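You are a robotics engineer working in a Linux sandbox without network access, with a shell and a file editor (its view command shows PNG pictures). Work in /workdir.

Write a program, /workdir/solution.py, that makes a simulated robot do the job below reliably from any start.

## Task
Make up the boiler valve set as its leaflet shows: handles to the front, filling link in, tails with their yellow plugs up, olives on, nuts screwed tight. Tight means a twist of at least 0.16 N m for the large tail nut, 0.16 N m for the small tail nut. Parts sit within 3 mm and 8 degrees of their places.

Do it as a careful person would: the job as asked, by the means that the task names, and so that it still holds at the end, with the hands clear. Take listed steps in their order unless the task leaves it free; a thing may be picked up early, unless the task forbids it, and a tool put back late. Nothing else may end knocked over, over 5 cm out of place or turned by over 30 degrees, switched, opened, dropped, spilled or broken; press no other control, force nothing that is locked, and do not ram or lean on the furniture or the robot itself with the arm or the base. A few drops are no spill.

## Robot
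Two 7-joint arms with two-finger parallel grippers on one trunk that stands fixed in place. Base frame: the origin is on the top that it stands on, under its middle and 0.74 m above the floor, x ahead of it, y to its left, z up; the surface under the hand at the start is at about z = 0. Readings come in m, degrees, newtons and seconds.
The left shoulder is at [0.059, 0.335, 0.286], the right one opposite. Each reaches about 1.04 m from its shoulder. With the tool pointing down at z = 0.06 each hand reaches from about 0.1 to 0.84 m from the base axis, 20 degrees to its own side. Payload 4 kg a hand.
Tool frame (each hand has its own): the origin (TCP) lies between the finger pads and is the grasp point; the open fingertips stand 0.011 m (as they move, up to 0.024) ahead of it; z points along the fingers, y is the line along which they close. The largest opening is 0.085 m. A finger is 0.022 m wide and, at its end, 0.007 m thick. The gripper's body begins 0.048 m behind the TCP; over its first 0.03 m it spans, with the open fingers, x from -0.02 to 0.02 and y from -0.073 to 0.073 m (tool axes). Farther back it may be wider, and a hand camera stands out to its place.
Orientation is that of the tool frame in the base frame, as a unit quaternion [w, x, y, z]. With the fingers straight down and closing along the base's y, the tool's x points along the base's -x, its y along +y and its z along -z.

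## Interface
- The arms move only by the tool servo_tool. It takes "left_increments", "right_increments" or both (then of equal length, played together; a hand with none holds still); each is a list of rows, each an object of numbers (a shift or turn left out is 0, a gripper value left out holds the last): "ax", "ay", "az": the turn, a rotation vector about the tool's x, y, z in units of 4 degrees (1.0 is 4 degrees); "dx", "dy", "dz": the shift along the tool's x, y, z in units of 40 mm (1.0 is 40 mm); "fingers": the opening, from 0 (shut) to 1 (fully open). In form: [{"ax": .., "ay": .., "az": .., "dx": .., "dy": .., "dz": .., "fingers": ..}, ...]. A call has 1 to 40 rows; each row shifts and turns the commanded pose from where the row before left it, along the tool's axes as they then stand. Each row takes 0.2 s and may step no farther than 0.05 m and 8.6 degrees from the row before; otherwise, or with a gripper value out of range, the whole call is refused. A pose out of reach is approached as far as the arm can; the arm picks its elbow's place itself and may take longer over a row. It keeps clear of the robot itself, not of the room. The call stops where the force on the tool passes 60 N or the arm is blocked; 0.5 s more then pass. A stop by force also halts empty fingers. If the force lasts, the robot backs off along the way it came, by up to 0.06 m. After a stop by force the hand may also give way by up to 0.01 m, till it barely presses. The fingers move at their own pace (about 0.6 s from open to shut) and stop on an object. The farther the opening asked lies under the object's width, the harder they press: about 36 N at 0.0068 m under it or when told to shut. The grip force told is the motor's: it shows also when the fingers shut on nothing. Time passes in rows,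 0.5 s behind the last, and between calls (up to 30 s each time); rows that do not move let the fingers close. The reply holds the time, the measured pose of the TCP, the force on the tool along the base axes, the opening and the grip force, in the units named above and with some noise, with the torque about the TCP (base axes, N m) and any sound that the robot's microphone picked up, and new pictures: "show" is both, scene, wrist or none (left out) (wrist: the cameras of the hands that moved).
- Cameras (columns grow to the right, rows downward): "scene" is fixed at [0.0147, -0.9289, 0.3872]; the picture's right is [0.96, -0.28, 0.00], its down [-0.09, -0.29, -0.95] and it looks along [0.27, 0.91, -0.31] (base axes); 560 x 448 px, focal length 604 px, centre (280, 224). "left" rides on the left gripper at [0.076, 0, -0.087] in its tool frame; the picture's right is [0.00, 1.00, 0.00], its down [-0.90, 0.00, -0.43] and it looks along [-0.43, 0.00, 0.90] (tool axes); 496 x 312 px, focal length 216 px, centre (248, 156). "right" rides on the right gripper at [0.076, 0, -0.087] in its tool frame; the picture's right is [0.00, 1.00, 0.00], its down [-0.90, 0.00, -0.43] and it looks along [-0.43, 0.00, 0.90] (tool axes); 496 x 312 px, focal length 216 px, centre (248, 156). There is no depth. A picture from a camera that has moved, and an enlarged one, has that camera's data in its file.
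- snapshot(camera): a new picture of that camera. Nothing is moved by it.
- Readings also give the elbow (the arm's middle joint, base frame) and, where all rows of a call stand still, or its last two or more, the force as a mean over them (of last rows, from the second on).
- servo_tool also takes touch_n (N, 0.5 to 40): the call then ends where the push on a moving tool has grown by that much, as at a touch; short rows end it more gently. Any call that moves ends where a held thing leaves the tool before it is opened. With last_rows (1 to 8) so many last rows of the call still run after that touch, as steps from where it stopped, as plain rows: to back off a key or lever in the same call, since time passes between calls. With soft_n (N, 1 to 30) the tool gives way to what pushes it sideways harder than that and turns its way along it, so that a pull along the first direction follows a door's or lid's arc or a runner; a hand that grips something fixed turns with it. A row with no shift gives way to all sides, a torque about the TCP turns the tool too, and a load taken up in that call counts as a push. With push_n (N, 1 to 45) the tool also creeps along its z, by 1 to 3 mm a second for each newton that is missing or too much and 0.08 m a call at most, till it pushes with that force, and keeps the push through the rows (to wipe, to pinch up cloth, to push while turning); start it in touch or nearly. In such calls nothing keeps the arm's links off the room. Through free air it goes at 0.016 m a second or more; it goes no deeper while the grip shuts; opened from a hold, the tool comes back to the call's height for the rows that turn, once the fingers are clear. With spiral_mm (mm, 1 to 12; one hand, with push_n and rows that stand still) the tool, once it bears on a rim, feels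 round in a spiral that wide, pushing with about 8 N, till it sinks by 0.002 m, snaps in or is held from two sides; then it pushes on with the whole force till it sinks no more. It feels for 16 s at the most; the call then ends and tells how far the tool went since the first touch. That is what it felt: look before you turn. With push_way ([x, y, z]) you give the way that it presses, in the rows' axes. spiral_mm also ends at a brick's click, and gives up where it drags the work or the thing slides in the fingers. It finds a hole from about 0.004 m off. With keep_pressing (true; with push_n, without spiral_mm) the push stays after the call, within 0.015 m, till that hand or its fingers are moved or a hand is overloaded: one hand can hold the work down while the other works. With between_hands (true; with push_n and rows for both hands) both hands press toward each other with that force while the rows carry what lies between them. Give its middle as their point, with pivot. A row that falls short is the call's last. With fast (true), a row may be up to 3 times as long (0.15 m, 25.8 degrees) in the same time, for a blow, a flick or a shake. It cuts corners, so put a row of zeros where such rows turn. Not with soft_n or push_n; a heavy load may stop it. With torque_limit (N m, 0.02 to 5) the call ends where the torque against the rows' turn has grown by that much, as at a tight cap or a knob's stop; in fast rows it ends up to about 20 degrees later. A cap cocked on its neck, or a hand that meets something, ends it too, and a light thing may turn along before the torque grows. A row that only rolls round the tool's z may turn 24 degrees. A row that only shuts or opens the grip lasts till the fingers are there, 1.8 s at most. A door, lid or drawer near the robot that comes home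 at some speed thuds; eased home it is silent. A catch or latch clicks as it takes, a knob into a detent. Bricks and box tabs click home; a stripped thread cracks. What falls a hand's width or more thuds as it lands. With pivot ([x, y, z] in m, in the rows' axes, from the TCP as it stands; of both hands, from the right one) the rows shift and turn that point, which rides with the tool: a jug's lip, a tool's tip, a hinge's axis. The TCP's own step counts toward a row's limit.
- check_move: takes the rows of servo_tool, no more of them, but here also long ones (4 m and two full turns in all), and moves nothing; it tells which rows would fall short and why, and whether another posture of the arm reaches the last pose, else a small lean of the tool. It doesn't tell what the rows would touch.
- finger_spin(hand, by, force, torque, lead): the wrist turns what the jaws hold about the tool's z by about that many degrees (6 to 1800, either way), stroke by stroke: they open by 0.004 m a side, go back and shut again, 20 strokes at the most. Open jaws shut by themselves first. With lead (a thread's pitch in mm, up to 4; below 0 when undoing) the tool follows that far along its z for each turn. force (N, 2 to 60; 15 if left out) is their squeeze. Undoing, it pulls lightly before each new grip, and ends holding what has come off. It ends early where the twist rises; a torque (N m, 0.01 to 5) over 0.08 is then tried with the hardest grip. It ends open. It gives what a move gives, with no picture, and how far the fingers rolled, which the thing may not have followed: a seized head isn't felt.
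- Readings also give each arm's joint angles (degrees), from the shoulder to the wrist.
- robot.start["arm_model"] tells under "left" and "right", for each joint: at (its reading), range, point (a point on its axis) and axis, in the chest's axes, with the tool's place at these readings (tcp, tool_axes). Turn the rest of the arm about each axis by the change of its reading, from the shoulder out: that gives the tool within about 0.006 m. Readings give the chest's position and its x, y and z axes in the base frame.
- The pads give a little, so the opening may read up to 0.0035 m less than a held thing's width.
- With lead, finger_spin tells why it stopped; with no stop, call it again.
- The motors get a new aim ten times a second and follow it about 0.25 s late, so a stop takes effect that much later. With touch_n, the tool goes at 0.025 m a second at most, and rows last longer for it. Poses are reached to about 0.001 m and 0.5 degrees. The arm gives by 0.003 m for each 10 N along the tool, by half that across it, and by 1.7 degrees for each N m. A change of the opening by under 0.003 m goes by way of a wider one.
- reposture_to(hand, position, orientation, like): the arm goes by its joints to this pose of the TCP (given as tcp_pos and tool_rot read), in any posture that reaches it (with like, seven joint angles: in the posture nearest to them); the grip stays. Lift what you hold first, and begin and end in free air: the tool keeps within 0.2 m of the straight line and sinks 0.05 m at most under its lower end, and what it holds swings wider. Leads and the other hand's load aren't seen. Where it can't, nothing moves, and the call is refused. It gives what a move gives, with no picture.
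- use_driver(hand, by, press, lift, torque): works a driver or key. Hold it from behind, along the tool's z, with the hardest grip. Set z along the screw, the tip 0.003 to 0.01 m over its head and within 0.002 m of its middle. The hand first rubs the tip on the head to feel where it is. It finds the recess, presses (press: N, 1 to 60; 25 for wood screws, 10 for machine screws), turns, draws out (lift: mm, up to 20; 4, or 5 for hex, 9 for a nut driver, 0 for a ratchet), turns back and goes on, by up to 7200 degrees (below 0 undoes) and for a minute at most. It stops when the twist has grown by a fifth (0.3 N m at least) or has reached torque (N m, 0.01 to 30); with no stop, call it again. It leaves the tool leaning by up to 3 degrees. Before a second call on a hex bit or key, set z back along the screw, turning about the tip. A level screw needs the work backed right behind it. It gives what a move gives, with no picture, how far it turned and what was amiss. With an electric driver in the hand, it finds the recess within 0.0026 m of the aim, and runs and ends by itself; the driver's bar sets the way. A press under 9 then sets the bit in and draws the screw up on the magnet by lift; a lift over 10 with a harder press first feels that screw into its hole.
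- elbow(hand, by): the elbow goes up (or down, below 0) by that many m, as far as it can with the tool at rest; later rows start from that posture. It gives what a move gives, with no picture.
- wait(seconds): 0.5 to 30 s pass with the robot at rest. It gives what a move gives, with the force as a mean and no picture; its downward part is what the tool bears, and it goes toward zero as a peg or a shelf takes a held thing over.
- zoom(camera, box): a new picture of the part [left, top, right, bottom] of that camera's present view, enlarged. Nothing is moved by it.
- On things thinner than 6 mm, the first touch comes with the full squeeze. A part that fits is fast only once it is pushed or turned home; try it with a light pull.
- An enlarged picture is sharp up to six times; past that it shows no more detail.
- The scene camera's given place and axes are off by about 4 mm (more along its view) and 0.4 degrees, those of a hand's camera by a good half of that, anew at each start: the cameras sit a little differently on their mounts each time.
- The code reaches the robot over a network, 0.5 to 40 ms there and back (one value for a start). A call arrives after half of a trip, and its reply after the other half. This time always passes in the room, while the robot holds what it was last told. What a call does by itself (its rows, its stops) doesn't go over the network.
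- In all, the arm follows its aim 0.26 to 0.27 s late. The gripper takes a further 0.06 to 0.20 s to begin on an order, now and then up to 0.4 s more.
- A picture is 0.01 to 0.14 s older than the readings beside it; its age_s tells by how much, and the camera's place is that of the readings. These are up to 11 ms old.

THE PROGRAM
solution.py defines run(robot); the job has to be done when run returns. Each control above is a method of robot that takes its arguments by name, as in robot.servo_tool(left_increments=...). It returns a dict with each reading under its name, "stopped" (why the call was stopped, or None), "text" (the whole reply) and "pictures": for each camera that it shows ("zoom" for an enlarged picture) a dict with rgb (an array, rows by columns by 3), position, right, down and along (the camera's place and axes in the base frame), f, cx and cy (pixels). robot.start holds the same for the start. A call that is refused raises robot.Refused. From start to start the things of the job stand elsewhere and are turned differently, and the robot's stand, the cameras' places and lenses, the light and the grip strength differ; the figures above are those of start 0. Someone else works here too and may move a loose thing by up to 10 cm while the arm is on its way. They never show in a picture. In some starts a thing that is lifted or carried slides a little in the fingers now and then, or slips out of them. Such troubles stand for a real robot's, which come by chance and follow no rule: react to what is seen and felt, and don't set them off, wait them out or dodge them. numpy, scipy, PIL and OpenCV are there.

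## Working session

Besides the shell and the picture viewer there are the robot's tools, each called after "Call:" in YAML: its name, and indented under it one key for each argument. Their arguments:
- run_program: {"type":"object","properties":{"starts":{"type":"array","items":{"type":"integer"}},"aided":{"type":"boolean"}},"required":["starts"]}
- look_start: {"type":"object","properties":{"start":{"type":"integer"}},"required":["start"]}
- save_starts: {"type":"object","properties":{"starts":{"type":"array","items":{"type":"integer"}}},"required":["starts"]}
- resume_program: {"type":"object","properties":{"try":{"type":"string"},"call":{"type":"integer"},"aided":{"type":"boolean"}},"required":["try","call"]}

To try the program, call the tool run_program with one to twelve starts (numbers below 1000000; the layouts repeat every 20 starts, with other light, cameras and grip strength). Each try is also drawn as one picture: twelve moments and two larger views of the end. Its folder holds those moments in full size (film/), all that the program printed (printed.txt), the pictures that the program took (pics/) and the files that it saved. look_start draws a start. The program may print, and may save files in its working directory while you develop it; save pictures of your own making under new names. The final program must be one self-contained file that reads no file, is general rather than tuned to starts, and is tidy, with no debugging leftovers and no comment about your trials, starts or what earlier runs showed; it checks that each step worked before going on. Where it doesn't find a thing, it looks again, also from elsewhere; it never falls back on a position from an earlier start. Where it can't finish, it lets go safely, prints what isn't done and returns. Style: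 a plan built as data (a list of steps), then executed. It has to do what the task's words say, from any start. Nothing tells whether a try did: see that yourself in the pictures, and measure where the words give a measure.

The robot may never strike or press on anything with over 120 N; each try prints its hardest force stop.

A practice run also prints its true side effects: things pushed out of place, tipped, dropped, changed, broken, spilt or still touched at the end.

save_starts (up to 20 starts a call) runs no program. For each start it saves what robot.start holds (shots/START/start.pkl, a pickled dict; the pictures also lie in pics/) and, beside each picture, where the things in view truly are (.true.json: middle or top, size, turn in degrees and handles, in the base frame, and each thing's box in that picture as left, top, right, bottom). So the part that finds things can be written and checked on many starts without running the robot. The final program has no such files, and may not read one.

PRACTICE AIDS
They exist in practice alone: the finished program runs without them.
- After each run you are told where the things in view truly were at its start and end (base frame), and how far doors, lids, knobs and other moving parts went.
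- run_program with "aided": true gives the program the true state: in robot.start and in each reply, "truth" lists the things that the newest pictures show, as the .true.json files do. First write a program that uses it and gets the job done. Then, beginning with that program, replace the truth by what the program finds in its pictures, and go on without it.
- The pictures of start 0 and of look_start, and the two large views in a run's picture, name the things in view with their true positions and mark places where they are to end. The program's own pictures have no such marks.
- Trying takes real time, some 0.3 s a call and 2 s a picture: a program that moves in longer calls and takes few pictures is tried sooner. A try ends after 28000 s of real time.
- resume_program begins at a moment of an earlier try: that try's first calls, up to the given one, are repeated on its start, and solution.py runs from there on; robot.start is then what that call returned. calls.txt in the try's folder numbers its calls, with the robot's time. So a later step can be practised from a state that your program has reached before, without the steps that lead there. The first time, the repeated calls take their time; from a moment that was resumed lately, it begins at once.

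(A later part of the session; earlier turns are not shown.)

```bash
cd /workdir; ls; wc -l parts/*.py; cat parts/10_core.py parts/20_view.py
```

```text
__pycache__
ba.py
ba2.py
ba3.py
build.py
cal0.pkl
dbg.sh
dev.py
devrun.py
drop.py
exp.py
hist.py
lg.sh
main.py
mont.py
odd.py
parts
pics
rec.py
runs
shots
solution.py
start0
t1.py
t2.py
t3.py
t4.py
t5.py
t6.py
t7.py
t8.py
tmp
   70 parts/10_core.py
  191 parts/20_view.py
  161 parts/30_arm.py
   79 parts/40_jig.py
  165 parts/50_parts.py
  151 parts/55_strays.py
  479 parts/60_job.py
 1296 total
"""Makes up the boiler valve set: valves, filling link, tails, olives and nuts, in the leaflet's order."""
from copy import copy
from dataclasses import dataclass
from itertools import combinations, product

import cv2
import numpy as np
from scipy.ndimage import distance_transform_edt, gaussian_filter1d, maximum_filter
from scipy.optimize import least_squares
from scipy.spatial.transform import Rotation

MM = 0.001
UP = np.array([0.0, 0.0, 1.0])


class Trouble(Exception):
    """A step did not come out as it should."""


# ---------------------------------------------------------------- geometry

def turn(axis, degrees):
    axis = np.asarray(axis, float)
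    return Rotation.from_rotvec(axis / np.linalg.norm(axis) * np.radians(degrees)).as_matrix()


def down(yaw, pitch=0.0):
    """Tool axes with the fingers down and the camera towards `yaw` degrees, pitched about the closing axis."""
    return turn(UP, yaw) @ np.diag([1.0, -1.0, -1.0]) @ turn((0, 1, 0), pitch)


def heading(degrees):
    return np.array([np.cos(np.radians(degrees)), np.sin(np.radians(degrees)), 0.0])


def bearing(vector):
    return float(np.degrees(np.arctan2(vector[1], vector[0])))


def wrap(degrees, period=360.0):
    return (degrees + period / 2) % period - period / 2


def at_height(point, z):
    return np.array([point[0], point[1], z])


def apart(a, b):
    """Distance seen from above."""
    return float(np.hypot(a[0] - b[0], a[1] - b[1]))


def unit(vectors):
    return vectors / np.maximum(np.linalg.norm(vectors, axis=-1, keepdims=True), 1e-9)


def rotvec(axes):
    return np.degrees(Rotation.from_matrix(axes).as_rotvec())


def from_rotvec(degrees):
    return Rotation.from_rotvec(np.radians(degrees)).as_matrix()


def yaw_and_lean(axes):
    """Splits tool axes into the turn about the vertical and the lean (a rotation vector) that follows it."""
    across = np.cross(-UP, axes[:, 2])
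    lean = from_rotvec(across * np.degrees(np.arccos(np.clip(-axes[2, 2], -1, 1))) / max(np.linalg.norm(across), 1e-9))
    yaw = bearing((lean.T @ axes)[:, 0])
    return yaw, rotvec(down(yaw).T @ axes)


# ---------------------------------------------------------------- pictures

CAMERA_PLACE = np.array([0.0757, 0.0, -0.0873])
CAMERA_AXES = turn((0, 1, 0), -25.5) @ np.array([[0.0, -1.0, 0.0], [1.0, 0.0, 0.0], [0.0, 0.0, 1.0]])


class View:
    """A hand camera's picture with its pose; `mount` corrects the camera's seat (shift and turn)."""

    def __init__(self, picture, tcp, width, mount):
        told = np.stack([picture["right"], picture["down"], picture["along"]], axis=1)
        self.tool = Rotation.from_matrix(told).as_matrix() @ CAMERA_AXES.T
        self.tcp, self.width = np.array(tcp), width
        self.rgb = np.asarray(picture["rgb"], np.float32)
        self.f, self.centre = picture["f"], np.array([picture["cx"], picture["cy"]])
        self.seat(mount)

    def seat(self, mount):
        self.eye = self.tcp + self.tool @ (CAMERA_PLACE + mount[:3])
        self.axes = self.tool @ from_rotvec(mount[3:]) @ CAMERA_AXES

    def project(self, points):
        local = (np.asarray(points) - self.eye) @ self.axes
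        return self.centre + self.f * local[..., :2] / np.maximum(local[..., 2:], 1e-4)

    def rays(self, pixels):
        flat = (np.asarray(pixels, float) - self.centre) / self.f
        return np.concatenate([flat, np.ones(flat.shape[:-1] + (1,))], axis=-1) @ self.axes.T

    def on_level(self, pixels, z):
        rays = self.rays(pixels)
        return self.eye + rays * (z - self.eye[2]) / rays[..., 2:]

    def inside(self, pixels, margin=1.0):
        rows, columns = self.rgb.shape[:2]
        return np.all((pixels > margin) & (pixels < np.array([columns, rows]) - margin), axis=-1)

    def crop(self, point, radius, grain):
        """The part of the picture around the point, shrunk till a pixel spans `grain` there."""
        span = np.linalg.norm(point - self.eye) / self.f
        scale, middle = min(1.0, span / grain), self.project(point)
        size = np.array(self.rgb.shape[1::-1])
        left, top = np.clip(middle - 1.3 * radius / span, 0, size - 16).astype(int)
        right, bottom = np.clip(middle + 1.3 * radius / span, (left + 16, top + 16), size).astype(int)
        part = copy(self)
        part.rgb = cv2.resize(self.rgb[top:bottom, left:right], None, fx=scale, fy=scale, interpolation=cv2.INTER_AREA)
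        part.f, part.centre = self.f * scale, (self.centre - (left, top)) * scale
        return part

    def sample(self, points, image=None):
        """Colours at the given points in space."""
        pixels = (self.project(points) - 0.5).astype(np.float32)
        grid = pixels.reshape(-1, pixels.shape[-2], 2)
        image = self.rgb if image is None else image
        values = cv2.remap(image, grid[..., 0], grid[..., 1], cv2.INTER_CUBIC, borderMode=cv2.BORDER_REPLICATE)
        return values.reshape(pixels.shape[:-1] + image.shape[2:])


class Plan:
    """A view redrawn as seen from straight above, true to scale at one height."""

    def __init__(self, view, middle, half, step):
        xs, ys = (np.arange(-h, h + step / 2, step) for h in np.broadcast_to(half, 2))
        self.step = step
        self.points = np.asarray(middle) + np.stack(np.meshgrid(xs, ys, [0.0], indexing="ij"), axis=-1)[:, :, 0]
        self.rgb = np.clip(view.sample(self.points), 0, 255)
        self.seen = view.inside(view.project(self.points))
        self.edges = edge_field(self.rgb, 1.0) * self.seen[..., None]

    def follows(self, outline, yaw=0.0):
        """For each place, how well the outline would follow edges if it stood there."""
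        points, ways = (rows @ turn(UP, yaw).T for rows in (outline.points / self.step, outline.ways))
        reach = int(np.abs(points[:, :2]).max()) + 3
        along, across = (np.exp(-(np.arange(-reach, reach + 1) - points[:, [k]]) ** 2) for k in (0, 1))
        twice = 2 * np.arctan2(ways[:, [1]], -ways[:, [0]])
        kernels = ((along * wave(twice)).T @ across / (np.pi * len(points)) for wave in (np.cos, np.sin))
        return sum(cv2.filter2D(self.edges[..., k], -1, kernel.astype(np.float32), borderType=cv2.BORDER_CONSTANT)
                   for k, kernel in enumerate(kernels))

    def peaks(self, score, least, spacing):
        """Local bests of a score map, best first, as (place, score)."""
        best = (score == maximum_filter(score, 2 * int(spacing / self.step) + 1)) & (score > least)
        return sorted(zip(self.points[best], score[best].tolist()), key=lambda found: -found[1])


def edge_field(rgb, blur):
    """Edge direction (as twice its angle), with a strength that levels off so that glints do not rule."""
    smooth = cv2.GaussianBlur(np.sqrt(np.maximum(rgb, 0) + 8), (0, 0), blur)
    du, dv = (cv2.Scharr(smooth, cv2.CV_32F, *order) * blur / 32 for order in ((1, 0), (0, 1)))
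    strength = (du * du + dv * dv).sum(-1)
    twice = np.stack([(du * du - dv * dv).sum(-1), 2 * (du * dv).sum(-1)], axis=-1)
    return (twice / (np.sqrt(strength + 0.01) * (np.sqrt(strength) + 0.5))[..., None]).astype(np.float32)


class Outline:
    """Points on a part's edges with the edges' directions, in the part's own frame."""

    def __init__(self, points, ways):
        self.points, self.ways = np.asarray(points, float), np.asarray(ways, float)

    def only(self, keep):
        return Outline(self.points[keep], self.ways[keep])

    def moved(self, shift, axes=np.eye(3)):
        return Outline(np.asarray(shift) + self.points @ axes.T, self.ways @ axes.T)


def joined(outlines):
    outlines = list(outlines)
    return Outline(np.vstack([each.points for each in outlines]), np.vstack([each.ways for each in outlines]))


def circle(radius, count=60):
    angles = np.linspace(0, 2 * np.pi, count, endpoint=False)
    cos, sin = np.cos(angles), np.sin(angles)
    return Outline(radius * np.c_[cos, sin, 0 * cos], np.c_[-sin, cos, 0 * cos])


def rings(*radii):
    return joined(circle(radius * MM) for radius in radii)


def stroke(start, end, count=12):
    start, end = np.asarray(start, float), np.asarray(end, float)
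    way = (end - start) / np.linalg.norm(end - start)
    return Outline(np.linspace(start, end, count), np.tile(way, (count, 1)))


def agreement(view, edges, points, ways):
    """How well the picture's edges run along the given ones, point by point."""
    pixels = view.project(points)
    du, dv = np.moveaxis(view.project(points + ways * 0.2 * MM) - pixels, -1, 0)
    grid = (pixels - 0.5).astype(np.float32).reshape(-1, pixels.shape[-2], 2)
    found = cv2.remap(edges, grid[..., 0], grid[..., 1], cv2.INTER_LINEAR).reshape(pixels.shape)
    return (found[..., 0] * (dv * dv - du * du) - found[..., 1] * 2 * du * dv) / (du * du + dv * dv + 1e-12)


def match(view, outline, pose_of, spans, finest=0.03):
    """Fits an outline to a view, from coarse to fine.

    pose_of turns rows of parameters, scaled so that 1 moves the outline by about a millimetre, into
    places and axes. The search covers +-spans. Gives the best parameters and their score (0 to 1).
    """
    spans = np.asarray(spans, float)
    best = np.zeros((1, len(spans)))
    pixel = np.linalg.norm(pose_of(best)[0][0] - view.eye) / view.f / MM
    step = max(0.3, (np.prod(2 * spans) / 6000) ** (1 / len(spans)))
    offsets = [np.arange(-np.ceil(span / step), np.ceil(span / step) + 1) for span in spans]
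    blur = None
    while True:
        if blur != (blur := max(1.0, 0.6 * step / pixel)):
            edges = edge_field(view.rgb, blur)
        grid = np.stack(np.meshgrid(*offsets), axis=-1).reshape(-1, len(spans))
        trials = (best[:, None] + grid * step).reshape(-1, len(spans))
        places, axes = pose_of(trials)
        axes = np.swapaxes(axes, -1, -2)
        scores = agreement(view, edges, places[:, None] + outline.points @ axes, outline.ways @ axes
                           + np.zeros((len(trials), 1, 3))).mean(-1)
        order = np.argsort(-scores)
        if step < finest:
            return trials[order[0]], float(scores[order[0]])
        best = trials[order[:1]]
        for trial in trials[order[:300]]:
            if len(best) < (5 if step > 0.2 else 1) and np.abs(best - trial).max(1).min() > 2.5 * step:
                best = np.r_[best, [trial]]
        step, offsets = step / 2, [np.arange(-2, 3)] * len(spans)


def match_level(view, outline, place, reach, yaw=0.0, swing=0.0):
    """Place and yaw of an upright part of known height, searched within `reach` and `swing`, and how sure that is."""
    scale = np.degrees(MM / np.abs(outline.points[:, :2]).max())

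    def pose_of(rows):
        yaws = yaw + scale * rows[:, 2:].sum(1, keepdims=True)
        return place + np.c_[rows[:, :2], np.zeros(len(rows))] * MM, from_rotvec(yaws * UP)

    best, score = match(view, outline, pose_of, [reach / MM] * 2 + [swing / scale] * (swing > 0))
    return place + np.r_[best[:2], 0] * MM, yaw + scale * best[2:].sum(), score


HUES = {"red": (0, 12, 0.28), "blue": (222, 20, 0.3), "green": (150, 25, 0.5), "yellow": (43, 16, 0.62),
        "brass": (38, 32, 0.22)}


def coloured(rgb, colour):
    """Which pixels have this colour."""
    middle, spread, least = HUES[colour]
    hue, saturation, value = np.moveaxis(cv2.cvtColor(np.clip(rgb, 0, 255).astype(np.float32), cv2.COLOR_RGB2HSV), -1, 0)
    return (np.abs(wrap(hue - middle)) < spread) & (saturation > least) & (value > 35)
```

```bash
cd /workdir; cat parts/30_arm.py parts/40_jig.py
```

```text
# ---------------------------------------------------------------- arms

FULL_OPENING = 0.085
WRIST_BACK = 0.325
CROSSING = 0.26


def fingertip(width):
    """How far the fingertips stand ahead of the TCP at this opening."""
    return 0.024 - 0.0569 + np.sqrt(0.0572 ** 2 - (width / 2 - 0.0058) ** 2)


class Arm:
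    def __init__(self, robot, side, shared):
        self.robot, self.side, self.shared = robot, side, shared
        self.mount = np.zeros(6)
        model = robot.start["arm_model"][side]
        self.way = 1 if side == "left" else -1
        self.shoulder = np.array(model["point"][1]) + np.array(robot.start["chest position"])
        self.aim = self.pose()

    def reading(self, name):
        return self.shared["reply"][f"{self.side}_{name}"]

    def pose(self):
        w, x, y, z = self.reading("tool_rot")
        return np.array(self.reading("tcp_pos")), Rotation.from_quat([x, y, z, w]).as_matrix()

    @property
    def tcp(self):
        return self.pose()[0]

    @property
    def axes(self):
        return self.pose()[1]

    @property
    def width(self):
        return self.reading("width")

    def call(self, name, **arguments):
        try:
            return getattr(self.robot, name)(**arguments)
        except self.robot.Refused as refusal:
            raise Trouble(f"the {self.side} arm refused a move: {refusal}") from refusal

    def act(self, name, **arguments):
        self.shared["reply"] = self.call(name, **arguments)
        return self.shared["reply"]

    def play(self, poses, width=None, rest=0, **options):
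        """Runs through the poses, one row each. Tells whether a limit given in the options ended the move."""
        poses = list(poses)
        poses += [poses[-1] if poses else self.aim] * rest
        for first in range(0, len(poses), 40):
            rows, (place, axes) = [], self.aim
            for next_place, next_axes in poses[first:first + 40]:
                values = np.r_[axes.T @ (next_place - place) / 0.04, rotvec(axes.T @ next_axes) / 4]
                rows.append(dict(zip(("dx", "dy", "dz", "ax", "ay", "az"), map(float, values))))
                if width is not None:
                    rows[-1]["fingers"] = float(np.clip(width / FULL_OPENING, 0, 1))
                place, axes = next_place, next_axes
            reply = self.act("servo_tool", **{f"{self.side}_increments": rows}, **options)
            self.aim = (place, axes)
            if reply["stopped"] or np.linalg.norm(self.tcp - place) > 6 * MM:
                self.aim = self.pose()
                if reply["stopped"] and {"touch_n", "torque_limit"} & set(options):
                    return reply["stopped"]
                raise Trouble(f"the {self.side} arm did not get through: {reply['stopped'] or 'out of reach'}")
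        return None

    def outward(self, place):
        return bearing(place - self.shoulder)

    def line(self, place, axes=None, step=0.04, swing=7.5, start=None):
        """Poses along a straight line from the present aim; the hand turns the way round that its wrist allows."""
        start = start or self.aim
        ends = []
        for end_place, end_axes in (start, (place, start[1] if axes is None else axes)):
            yaw, lean = yaw_and_lean(end_axes)
            ends.append(np.r_[end_place, self.outward(end_place) + wrap(yaw - self.outward(end_place)), lean])
        way = ends[1] - ends[0]
        count = max(1, int(np.ceil(max(np.linalg.norm(way[:3]) / step, np.linalg.norm(way[3:]) / swing))))
        stages = (ends[0] + way * k / count for k in range(1, count + 1))
        return [(stage[:3], down(stage[3]) @ from_rotvec(stage[4:])) for stage in stages]

    @property
    def yaw(self):
        outward = self.outward(self.tcp)
        return outward + wrap(yaw_and_lean(self.axes)[0] - outward)

    def rolling(self, yaw, step=20):
        """Poses that roll the upright hand from its present aim to this yaw."""
        start = self.yaw + wrap(yaw_and_lean(self.aim[1])[0] - self.yaw)
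        stages = np.linspace(start, yaw, 1 + max(1, int(np.ceil(abs(yaw - start) / step))))
        return [(self.aim[0], down(stage)) for stage in stages[1:]]

    def travel(self, place, axes, height, width=None):
        """Goes up to the height, across, and down to the place."""
        poses = [self.aim]
        if self.aim[0][2] < height - 2 * MM:
            poses += self.line(at_height(self.aim[0], height), step=0.03)
        poses += self.line(at_height(place, max(height, place[2])), axes, start=poses[-1])
        poses += self.line(place, step=0.025, start=poses[-1])
        return self.play(poses[1:], width)

    def cross(self, place, axes, width):
        """Takes the empty hand high over to the place by the joints, which also brings the elbow back on top."""
        if apart(self.aim[0], place) > 0.15 or abs(self.reading("joint angles")[2]) > 40:
            self.move(at_height(self.aim[0], max(self.aim[0][2], CROSSING)), step=0.03)
            outward, yaw = self.outward(place), yaw_and_lean(axes)[0]
            x, y, z, w = Rotation.from_matrix(axes).as_quat().tolist()
            self.act("reposture_to", hand=self.side, position=at_height(place, max(place[2], CROSSING)).tolist(),
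                      orientation=[w, x, y, z], like=[-self.way * outward, 10, 0, 110, 0, 60, -self.way * wrap(yaw - outward)])
            self.aim = self.pose()
        return self.travel(place, axes, min(CROSSING, max(self.aim[0][2], place[2])), width)

    def reach_pitch(self, point, yaw):
        """The least pitch with which the wrist is neither too near the shoulder nor too far."""
        for pitch in sorted(range(-44, 45, 2), key=abs):
            if 0.268 < np.linalg.norm(point - down(yaw, pitch)[:, 2] * WRIST_BACK - self.shoulder) < 0.68:
                return pitch
        raise Trouble(f"a place is out of the {self.side} arm's reach")

    def move(self, place, axes=None, width=None, step=0.04, rest=0, **options):
        return self.play(self.line(np.asarray(place, float), axes, step), width, rest, **options)

    def fingers(self, width):
        self.play([self.aim], width)
        return self.width

    def picture(self):
        self.play([], rest=1, show="wrist")
        return View(self.shared["reply"]["pictures"][self.side], self.tcp, self.width, self.mount)

    def close_up(self, point, radius):
        """An enlarged picture of a ball of this radius about the point."""
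        self.play([], rest=1)
        lens = self.robot.start["pictures"][self.side]
        rows, columns = lens["rgb"].shape[:2]
        place, axes = self.pose()
        local = (axes.T @ (point - place) - CAMERA_PLACE - self.mount[:3]) @ CAMERA_AXES
        pixel = np.array([lens["cx"], lens["cy"]]) + lens["f"] * local[:2] / local[2]
        high = np.clip(lens["f"] * radius * np.linalg.norm(local) / local[2] ** 2, rows / 12, rows / 2)
        half = np.array([high * columns / rows, high])
        pixel = np.clip(pixel, half, np.array([columns, rows]) - half)
        box = [int(round(v)) for v in np.r_[pixel - half, pixel + half]]
        reply = self.call("zoom", camera=self.side, box=box)
        return View(reply["pictures"]["zoom"], place, self.width, self.mount)

    def settle(self, place, axes, within=0.3 * MM, tries=6):
        """Goes to the pose and trims the aim until the hand really stands there, as seen from above."""
        self.move(place, axes, rest=1)
        for _ in range(tries):
            tcp, held = self.pose()
            lean = rotvec(axes @ held.T)
            if apart(place, tcp) < within and np.linalg.norm(lean) < 0.35:
                break
            self.play([(self.aim[0] + 0.6 * (place - tcp), from_rotvec(0.6 * lean) @ self.aim[1])])


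# ---------------------------------------------------------------- the jig

JIG_TOP = 0.050
HOLE_PITCH = 0.066
HOLE_RADII = (0.0146, 0.0126, 0.0126, 0.0146)


@dataclass
class Jig:
    """`yaw` points from the jig's front to its back; its holes count from the left."""
    middle: np.ndarray
    yaw: float

    def hole(self, number):
        return self.middle + heading(self.yaw + 90) * (1.5 - number) * HOLE_PITCH


def spot_jig(view, tops):
    """The jig by the row of round tops that its four places show (height and outline of each), or None."""
    maps = []
    for height, outline in tops:
        plan = Plan(view, at_height(view.eye, height), (0.25, 0.3), MM)
        maps.append(np.sqrt(np.maximum(plan.follows(outline), 0)))
    best, found = 0.0, None
    for yaw in np.arange(-45, 45, 0.5):
        total = 0
        for number, scores in enumerate(maps):
            dx, dy = Jig(np.zeros(3), yaw).hole(number)[:2] / plan.step
            total = total + cv2.warpAffine(scores, np.array([[1, 0, -dy], [0, 1, -dx]]), scores.shape[::-1])
        if total.max() > best:
            best, found = total.max(), Jig(at_height(plan.points.reshape(-1, 3)[total.argmax()], JIG_TOP), yaw)
    return found if best > 2.2 else None


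def hole_middle(view, place, radius):
    """The pixel at the middle of one of the jig's holes, from its dark-to-light rim; None if it is hidden."""
    spokes = circle(1.0, count=72).points
    grey, pixel = view.rgb.mean(-1), np.linalg.norm(place - view.eye) / view.f
    fit = np.r_[place[:2], radius]
    for span in (8 * MM, 3 * MM, 2 * MM):
        steps = np.linspace(-span, span, 81)
        points = at_height(fit, JIG_TOP) + spokes[:, None] * (fit[2] + steps)[:, None]
        rise = gaussian_filter1d(view.sample(points, grey), 0.25 * MM / (steps[1] - steps[0]), axis=1, order=1)
        usable = view.inside(view.project(points)).all(1) & (rise.max(1) > 0.3 * np.median(rise.max(1)))
        if usable.sum() < 60:
            return None
        rim = points[np.arange(len(points)), rise.argmax(1)][usable, :2]
        result = least_squares(lambda v: (np.linalg.norm(rim - v[:2], axis=1) - v[2]) / MM, fit,
                               loss="cauchy", f_scale=0.2, x_scale=MM)
        fit = result.x
    if np.mean(np.abs(result.fun) * MM < 0.55 * pixel) < 0.8 or abs(fit[2] - radius) > 1.5 * pixel:
        return None
    return view.project(at_height(fit, JIG_TOP))


def calibrate(views, jig):
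    """Finds the camera's seat on the hand and the jig's place together, from views of the jig from all sides."""
    def jig_of(values):
        return Jig(np.r_[values[6:8], JIG_TOP], values[8])

    def misfit(values):
        for view in views:
            view.seat(values[:6])
        errors = [(view.project(jig_of(values).hole(number)) - pixel) / 0.15 for view, number, pixel in sightings]
        return np.r_[np.ravel(errors), values[:3] / (3 * MM), values[3:6] / 0.5]

    values = np.r_[np.zeros(6), jig.middle[:2], jig.yaw]
    for _ in range(2):
        sightings = [(view, number, hole_middle(view, jig_of(values).hole(number), radius))
                     for view in views for number, radius in enumerate(HOLE_RADII)]
        sightings = [sighting for sighting in sightings if sighting[2] is not None]
        if len(sightings) < 2 * len(views):
            raise Trouble("the jig's holes cannot be made out")
        result = least_squares(misfit, values, loss="soft_l1", x_scale=[MM] * 3 + [0.3] * 3 + [MM, MM, 0.3])
        values = result.x
        misfit(values)
    return values[:6], jig_of(values)
```

```bash
cd /workdir; cat parts/50_parts.py parts/55_strays.py
```

```text
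# ---------------------------------------------------------------- the parts

@dataclass(frozen=True)
class Part:
    """Heights and lengths count from the middle of the part's top (of the link: the middle of its body)."""
    name: str
    family: str
    rim: tuple
    rough: tuple
    waiting: float
    fitted: float
    length: float
    width: float
    cover: float
    profile: tuple = ()
    steps: tuple = ()
    band: tuple = ()
    colour: str = ""
    handle: tuple = ()


def valve(size, colour):
    rim, width, handle, band, (thread, body, flange, clip, sleeve) = {
        "large": ((12.0, 12.95), 0.026, (-0.0237, 0.0203, -0.0265), "blue", (13.2, 13.2, 17.5, 13.5, 11.0)),
        "small": ((8.5, 9.5), 0.0232, (-0.0223, 0.019, -0.0287), "green", (10.3, 11.4, 15.5, 11.3, 9.0))}[size]
    profile = (0, 14, thread), (18, 42, body), (58, 65, clip), (66, 87, sleeve)
    steps = (46.5, flange), (53.3, flange), (65, clip), (87, sleeve)
    return Part(f"{size} {colour} valve", "valve", rim, rim, 0.092, 0.1033, 0.087, width, 0.035,
                profile, steps, (band, 62, clip), colour, handle)


def tail(size):
    rim, rough, width = {"large": ((7.95, 9.2), (9.2, 11.0), 0.0218), "small": ((4.45, 5.7), (5.7, 7.5), 0.0148)}[size]
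    return Part(f"{size} tail", "tail", rim, rough, 0.097, 0.181, 0.092, width, 0.036,
                ((4, 92, rough[1]),), ((4, rough[1]), (92, rough[1])), ("yellow", 1.5, rim[1] + 1))


def olive(size):
    rim, rough, width = {"large": ((11.2, 11.95), (8.8, 12.2), 0.0245), "small": ((7.7, 8.45), (5.4, 8.7), 0.0176)}[size]
    return Part(f"{size} olive", "olive", rim, rough, 0.032, 0.1103, 0.007, width, 0.008,
                ((0, 7, rough[1]),), ((7, rim[1]),))


def nut(size):
    rim, width = {"large": ((11.55, 14.35), 0.032), "small": ((8.1, 10.4), 0.0237)}[size]
    return Part(f"{size} nut", "nut", rim, rim, 0.0355, 0.1205, 0.0185, width, 0.009)


LINK = Part("filling link", "link", (), (), 0.042, 0.105, 0.036, 0.0194, 0.012)
PORT_RIM, PORT_TOP, PORT_BEHIND = (7.05, 8.4), 0.080, 0.0334
NUT_SHOULDER = 0.0035
SUPPORTS = (0.0, 0.008, 0.017)


def hexagon(across_flats):
    """With corners along x."""
    corners = [heading(60 * k) * across_flats / np.sqrt(3) for k in range(7)]
    return joined(stroke(0.9 * a + 0.1 * b, 0.1 * a + 0.9 * b) for a, b in zip(corners, corners[1:]))


def link_outline(flat=False):
    """Body, band, pipe and collars from above, with the length along y; `flat` leaves out what depends on the slant."""
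    corners = np.array([(9.7, 0, 0), (4.8, 0, 8.4), (-4.8, 0, 8.4), (-9.7, 0, 0)]) * MM
    band = circle(9.8 * MM, 32).moved((0, 0, 0), turn((1, 0, 0), 90))
    collar = circle(7.5 * MM, 32)
    pieces = []
    for way in (heading(90), heading(-90)):
        pieces += [stroke(corner + 5 * MM * way, corner + 15 * MM * way, 8) for corner in corners[::3 if flat else 1]]
        pieces += [stroke(a + 16 * MM * way, b + 16 * MM * way, 5) for a, b in zip(corners, corners[1:])]
        pieces += [stroke((x, 0, 0) + 18 * MM * way, (x, 0, 0) + 30 * MM * way) for x in (-5 * MM, 5 * MM)]
        pieces.append(band.only(band.points[:, 2] > MM).moved(4 * MM * way))
        if not flat:
            pieces.append(collar.only(np.abs(collar.points[:, 0]) > 5.5 * MM).moved(33 * MM * way - 17 * MM * UP))
    return joined(pieces)


def outline_of(part):
    return link_outline() if part.family == "link" else rings(*part.rim)


@dataclass
class Sighting:
    """A part's top and axes, however it lies, and how well the pictures bear that out."""
    top: np.ndarray
    axes: np.ndarray
    score: float

    @property
    def yaw(self):
        return bearing(self.axes[:, 0])

    @property
    def tilt(self):
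        return float(np.degrees(np.arccos(np.clip(self.axes[2, 2], -1, 1))))


def candidates(part, views, middle, half):
    """Where the part may be standing with its top at the middle's height, likeliest first; two views must agree."""
    plans = [Plan(view, middle, half, 0.8 * MM) for view in views]
    outline, yaws = (link_outline(flat=True), range(-90, 90, 6)) if part.family == "link" else (rings(*part.rough), [0])
    scores = np.array([np.sort([plan.follows(outline, yaw) for plan in plans], axis=0)[-2] for yaw in yaws])
    found = []
    for place, score in plans[0].peaks(scores.max(0), 0.2, 0.008)[:8]:
        row, column = np.round((place - plans[0].points[0, 0])[:2] / plans[0].step).astype(int)
        if not part.colour or any(handle_yaw(view, place, part) is not None for view in views):
            found.append(Sighting(place, turn(UP, yaws[scores[:, row, column].argmax()]), score))
    return found


def handle_yaw(view, top, part):
    """The bearing from an upright valve's handle to its axis, or None where no handle of its colour shows."""
    out, half, below = part.handle
    bar = joined(stroke((x, 2 * MM - half, below), (x, half - 2 * MM, below), 18) for x in out + np.array([-2, 0, 2]) * MM)
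    yaws = np.arange(-180, 180, 2)
    points = top + bar.points @ np.swapaxes(from_rotvec(yaws[:, None] * UP), 1, 2)
    share = gaussian_filter1d(coloured(view.sample(points), part.colour).mean(1), 1.5, mode="wrap")
    return float(yaws[share.argmax()]) if share.max() > 0.3 else None


def exact_handle_yaw(view, top, part, yaw):
    out, half, below = part.handle
    sides = joined(stroke((x, 6 * MM * way, 0), (x, 17 * MM * way, 0)) for x in (-4 * MM, 4 * MM) for way in (-1, 1))
    ends = joined(stroke((-2 * MM, y, 0), (2 * MM, y, 0), 5) for y in (-half, half))
    return match_level(view, joined([sides, ends]), top + below * UP + out * heading(yaw), 3 * MM, yaw, 10)[1]


def hex_yaw(view, top, across_flats):
    """The bearing of a corner of the hexagon under this top, or None if the thing is round."""
    outline, edges, yaws = hexagon(across_flats), edge_field(view.rgb, 1.5), np.arange(0, 60, 0.5)
    axes = np.swapaxes(from_rotvec(yaws[:, None] * UP), 1, 2)
    scores = agreement(view, edges, top - NUT_SHOULDER * UP + outline.points @ axes, outline.ways @ axes).mean(1)
    scores = gaussian_filter1d(scores, 3, mode="wrap")
    return float(yaws[scores.argmax()]) if scores.max() > 0.3 and np.ptp(scores) > 0.2 else None


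def brass_wall(view, top, radius):
    """Whether the side that faces the camera is brass just under this top, which an empty peg's is not."""
    ring = circle(radius)
    facing = ring.points[ring.points @ (view.eye - top) > 0.6 * radius * apart(view.eye, top)]
    return coloured(view.sample(top + facing - UP * np.array([1.5, 2.5, 3.5])[:, None, None] * MM), "brass").mean() > 0.6


def recognise(view, part, place, yaw, reach):
    """Place and yaw of the part if it stands upright within reach of this place, else None."""
    if part.family == "link":
        place, yaw, score = match_level(view, link_outline(), place, reach, yaw, 10)
        return (place, yaw) if score > 0.36 else None
    place, _, score = match_level(view, outline_of(part), place, reach)
    if score < 0.45:
        return None
    if part.family == "valve":
        yaw = handle_yaw(view, place, part)
        yaw = None if yaw is None else exact_handle_yaw(view, place, part, yaw)
    elif part.family == "tail":
        yaw = yaw if coloured(view.sample(place + rings(1, 2, 3).points[None]), "yellow").mean() > 0.5 else None
    elif part.family == "nut":
        yaw = hex_yaw(view, place, part.width)
    elif part.family == "olive":
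        others = (nut(size) for size in ("large", "small"))
        if not brass_wall(view, place, part.rim[1] * MM) or any(
                recognise(view, other, view.on_level(view.project(place), other.waiting), 0, 0.005) for other in others):
            yaw = None
    return None if yaw is None else (place, yaw)


# ---------------------------------------------------------------- parts that have fallen

class Shape:
    """What a part shows from any side. Its round lengths are drawn with x towards the camera."""

    def __init__(self, part):
        self.middle, self.radius = -UP * part.length / 2, part.profile[-1][2] * MM
        arc = circle(1.0, 16)
        facing = arc.only(arc.points[:, 0] > 0.3)
        edges = [circle(radius * MM, 14) for radius in part.rim]
        for upper, lower, radius in np.array(part.profile) * MM:
            count = 2 + int((lower - upper) / 0.003)
            edges += [stroke((0, y, -upper - MM), (0, y, MM - lower), count) for y in (-radius, radius)]
        edges += [Outline(facing.points * radius - UP * depth, facing.ways) for depth, radius in np.array(part.steps) * MM]
        self.edges = joined(edges)
        self.on_top, self.on_flank = self.edges.points[:, 2] == 0, np.abs(self.edges.ways[:, 2]) > 0.5
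        self.band = self.handle = None
        if part.band:
            colour, depth, radius = part.band
            self.band = colour, facing.points * radius * MM - UP * depth * MM
        if part.handle:
            out, half, below = part.handle
            corners = product((-MM, MM), np.linspace(3 * MM - half, half - 3 * MM, 4), (-2.5 * MM, -8.5 * MM))
            self.handle = part.colour, np.array(list(corners)) + (out, 0, below)

    def likeness(self, views, point, blur):
        """A function that scores many poses near the point at once, forgiving errors of about `blur`."""
        fields = []
        for view in views:
            view = view.crop(point, 0.1, blur)
            masks = [mark and cv2.GaussianBlur(coloured(view.rgb, mark[0]).astype(np.float32), (0, 0), 1.0)
                     for mark in (self.band, self.handle)]
            fields.append((view, edge_field(view.rgb, 1.0), *masks))

        def score(tops, axes):
            axis, total = axes[:, :, 2], 0
            for view, edges, band, handle in fields:
                sight = unit(view.eye - tops - axes @ self.middle)
                side = unit(np.cross(axis, sight))
                frame = np.stack([np.cross(side, axis), side, axis], axis=1)
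                broadside, _, end_on = (frame @ sight[..., None]).swapaxes(0, 1)
                weights = np.where(self.on_top, np.clip(0.4 + 2 * end_on, 0.1, 1), np.where(self.on_flank, broadside, 1))
                follows = agreement(view, edges, tops[:, None] + self.edges.points @ frame, self.edges.ways @ frame)
                total = total + (follows * weights).sum(1) / weights.sum(1)
                if self.band:
                    total += 0.15 * view.sample(tops[:, None] + self.band[1] @ frame, band).mean(1)
                if self.handle:
                    spots = self.handle[1] @ axes.swapaxes(1, 2)
                    ahead, beside = np.moveaxis(spots @ frame[:, :2].swapaxes(1, 2), 2, 0)
                    hidden = (ahead < 0) & (np.abs(beside) < 0.013)
                    total += 0.25 * np.maximum(view.sample(tops[:, None] + spots, handle), 0.6 * hidden).mean(1)
            return total / len(views) + 30 * np.minimum(0, self.lowest(tops, axis) + 0.003)
        return score

    def lowest(self, top, axis):
        """The height of the lowest point of the round lengths."""
        ends = np.minimum(top[..., 2], top[..., 2] + 2 * self.middle[2] * axis[..., 2])
        return ends - self.radius * np.hypot(axis[..., 0], axis[..., 1])

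    def guesses(self, anchor, colour, count):
        """Random poses that put a mark of this colour (or else the part's middle) at the anchor."""
        dice = np.random.default_rng(0)
        axes = Rotation.random(count, dice).as_matrix()
        marks = [self.band[1].mean(0) * (0, 0, 1)] if self.band and self.band[0] == colour else []
        if self.handle and self.handle[0] == colour:
            marks += [self.handle[1].mean(0) + (0, y, 0) for y in (-0.016, 0, 0, 0.016)]
        marks = dice.choice(marks or [self.middle], count)
        tops = anchor + dice.normal(size=(count, 3)) * 2 * MM - (axes @ marks[..., None])[..., 0]
        keep = self.lowest(tops, axes[:, :, 2]) > -0.008
        return tops[keep], axes[keep]

    def refine(self, views, tops, axes, levels):
        """Improves guessed poses by ever smaller random changes; a level is a blur in mm and how many poses to follow."""
        dice, lever, brood = np.random.default_rng(0), max(-self.middle[2], 0.012), 60
        for blur, count in levels:
            score = self.likeness(views, (tops + axes @ self.middle).mean(0), blur * MM)
            best = np.argsort(-score(tops, axes))[:count]
            tops, axes = tops[best], axes[best]
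            for size in np.array([1.5, 1.2, 1.0, 0.7, 0.5, 0.3]) * blur * MM:
                steps = dice.normal(size=(len(tops), brood, 6)) * size * dice.uniform(0.2, 1, (len(tops), brood, 1))
                steps[..., 3:] *= np.array([1, 1, 2]) / lever
                steps[:, :12] = np.radians(30) * np.arange(12)[:, None] * (0, 0, 0, 0, 0, 1)
                middles = ((tops + axes @ self.middle)[:, None] + steps[..., :3]).reshape(-1, 3)
                axes = np.repeat(axes, brood, axis=0) @ Rotation.from_rotvec(steps[..., 3:].reshape(-1, 3)).as_matrix()
                tops = middles - axes @ self.middle
                scores = score(tops, axes).reshape(-1, brood)
                best = scores.argmax(1) + np.arange(len(scores)) * brood
                tops, axes, scores = tops[best], axes[best], scores.max(1)
        return Sighting(tops[scores.argmax()], axes[scores.argmax()], float(scores.max()))


def blobs(views, colour):
    """The places of small patches of this colour that two of the views agree on."""
    rays = []
    for view in views:
        _, _, stats, middles = cv2.connectedComponentsWithStats(coloured(view.rgb, colour).astype(np.uint8))
        pixel = view.eye[2] / view.f
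        fitting = (stats[:, 4] * pixel ** 2 > (3 * MM) ** 2) & (stats[:, 2:4].max(1) * pixel < 0.08)
        rays.append([(view.eye, ray) for ray in unit(view.rays(middles[fitting] + 0.5))])
    found = []
    for first, second in combinations(rays, 2):
        for (eye, ray), (other_eye, other_ray) in product(first, second):
            reach = np.linalg.lstsq(np.c_[ray, -other_ray], other_eye - eye, rcond=None)[0]
            a, b = eye + reach[0] * ray, other_eye + reach[1] * other_ray
            if np.linalg.norm(a - b) < 0.005 and 0 < a[2] < 0.125:
                found.append((np.linalg.norm(a - b), (a + b) / 2))
    places = []
    for _, place in sorted(found, key=lambda each: each[0]):
        if all(np.linalg.norm(place - other) > 0.008 for other in places):
            places.append(place)
    return places


def sightings(part, views, middle, wanted):
    """Every pose in which the part shows in these views, the best first; `wanted` tells which places count."""
    if part.family in ("olive", "nut"):
        rims = [found for height in {part.waiting, *(support + part.length for support in SUPPORTS)}
                for found in candidates(part, views, at_height(middle, height), 0.14) if wanted(found.top)]
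        rims.sort(key=lambda found: -found.score)
        if part.family == "nut":
            return [found for found in rims if found.score > 0.35][:4]
        anchors = [(found.top - UP * part.length / 2, "") for found in rims[:10]]
    else:
        anchors = [(place, colour) for colour in {part.band[0], part.colour} - {""}
                   for place in blobs(views, colour) if wanted(place)]
    shape = Shape(part)
    levels = ((1.8, 60), (1.3, 12), (0.9, 4), (0.6, 2)) if part.band else ((1.2, 40), (0.8, 10), (0.5, 3))
    anchors.sort(key=lambda anchor: -shape.refine(views, *shape.guesses(*anchor, 3000), [(levels[0][0], 6)]).score)
    found = [shape.refine(views, *shape.guesses(*anchor, 12000), levels) for anchor in anchors[:10]]
    distinct = []
    for each in sorted(found, key=lambda each: -each.score):
        if each.axes[2, 2] < 0 and not part.band:
            each = Sighting(each.top + 2 * each.axes @ shape.middle, each.axes * (1, -1, -1), each.score)
        middles = [other.top + other.axes @ shape.middle for other in distinct + [each]]
        if each.score > 0.5 and all(np.linalg.norm(middles[-1] - other) > part.length / 4 + 0.008 for other in middles[:-1]):
            distinct.append(each)
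    return distinct


def clear_spot(view, wish):
    """A patch of bare table near the wished place."""
    plan = Plan(view, at_height(wish, 0.0), (0.16, 0.2), 2 * MM)
    red, green, blue = np.moveaxis(cv2.GaussianBlur(plan.rgb, (0, 0), 1.0), -1, 0)
    bare = plan.seen & (green > 1.03 * red) & (green > 0.97 * blue) & (np.linalg.norm(plan.edges, axis=-1) < 0.3)
    room = distance_transform_edt(np.pad(bare, 1))[1:-1, 1:-1] * plan.step
    worth = np.minimum(room, 0.075) - 0.2 * np.linalg.norm((plan.points - wish)[..., :2], axis=-1)
    if room.flat[worth.argmax()] < 0.035:
        raise Trouble("there is no bare table to set a part down on")
    return plan.points.reshape(-1, 3)[worth.argmax()]
```

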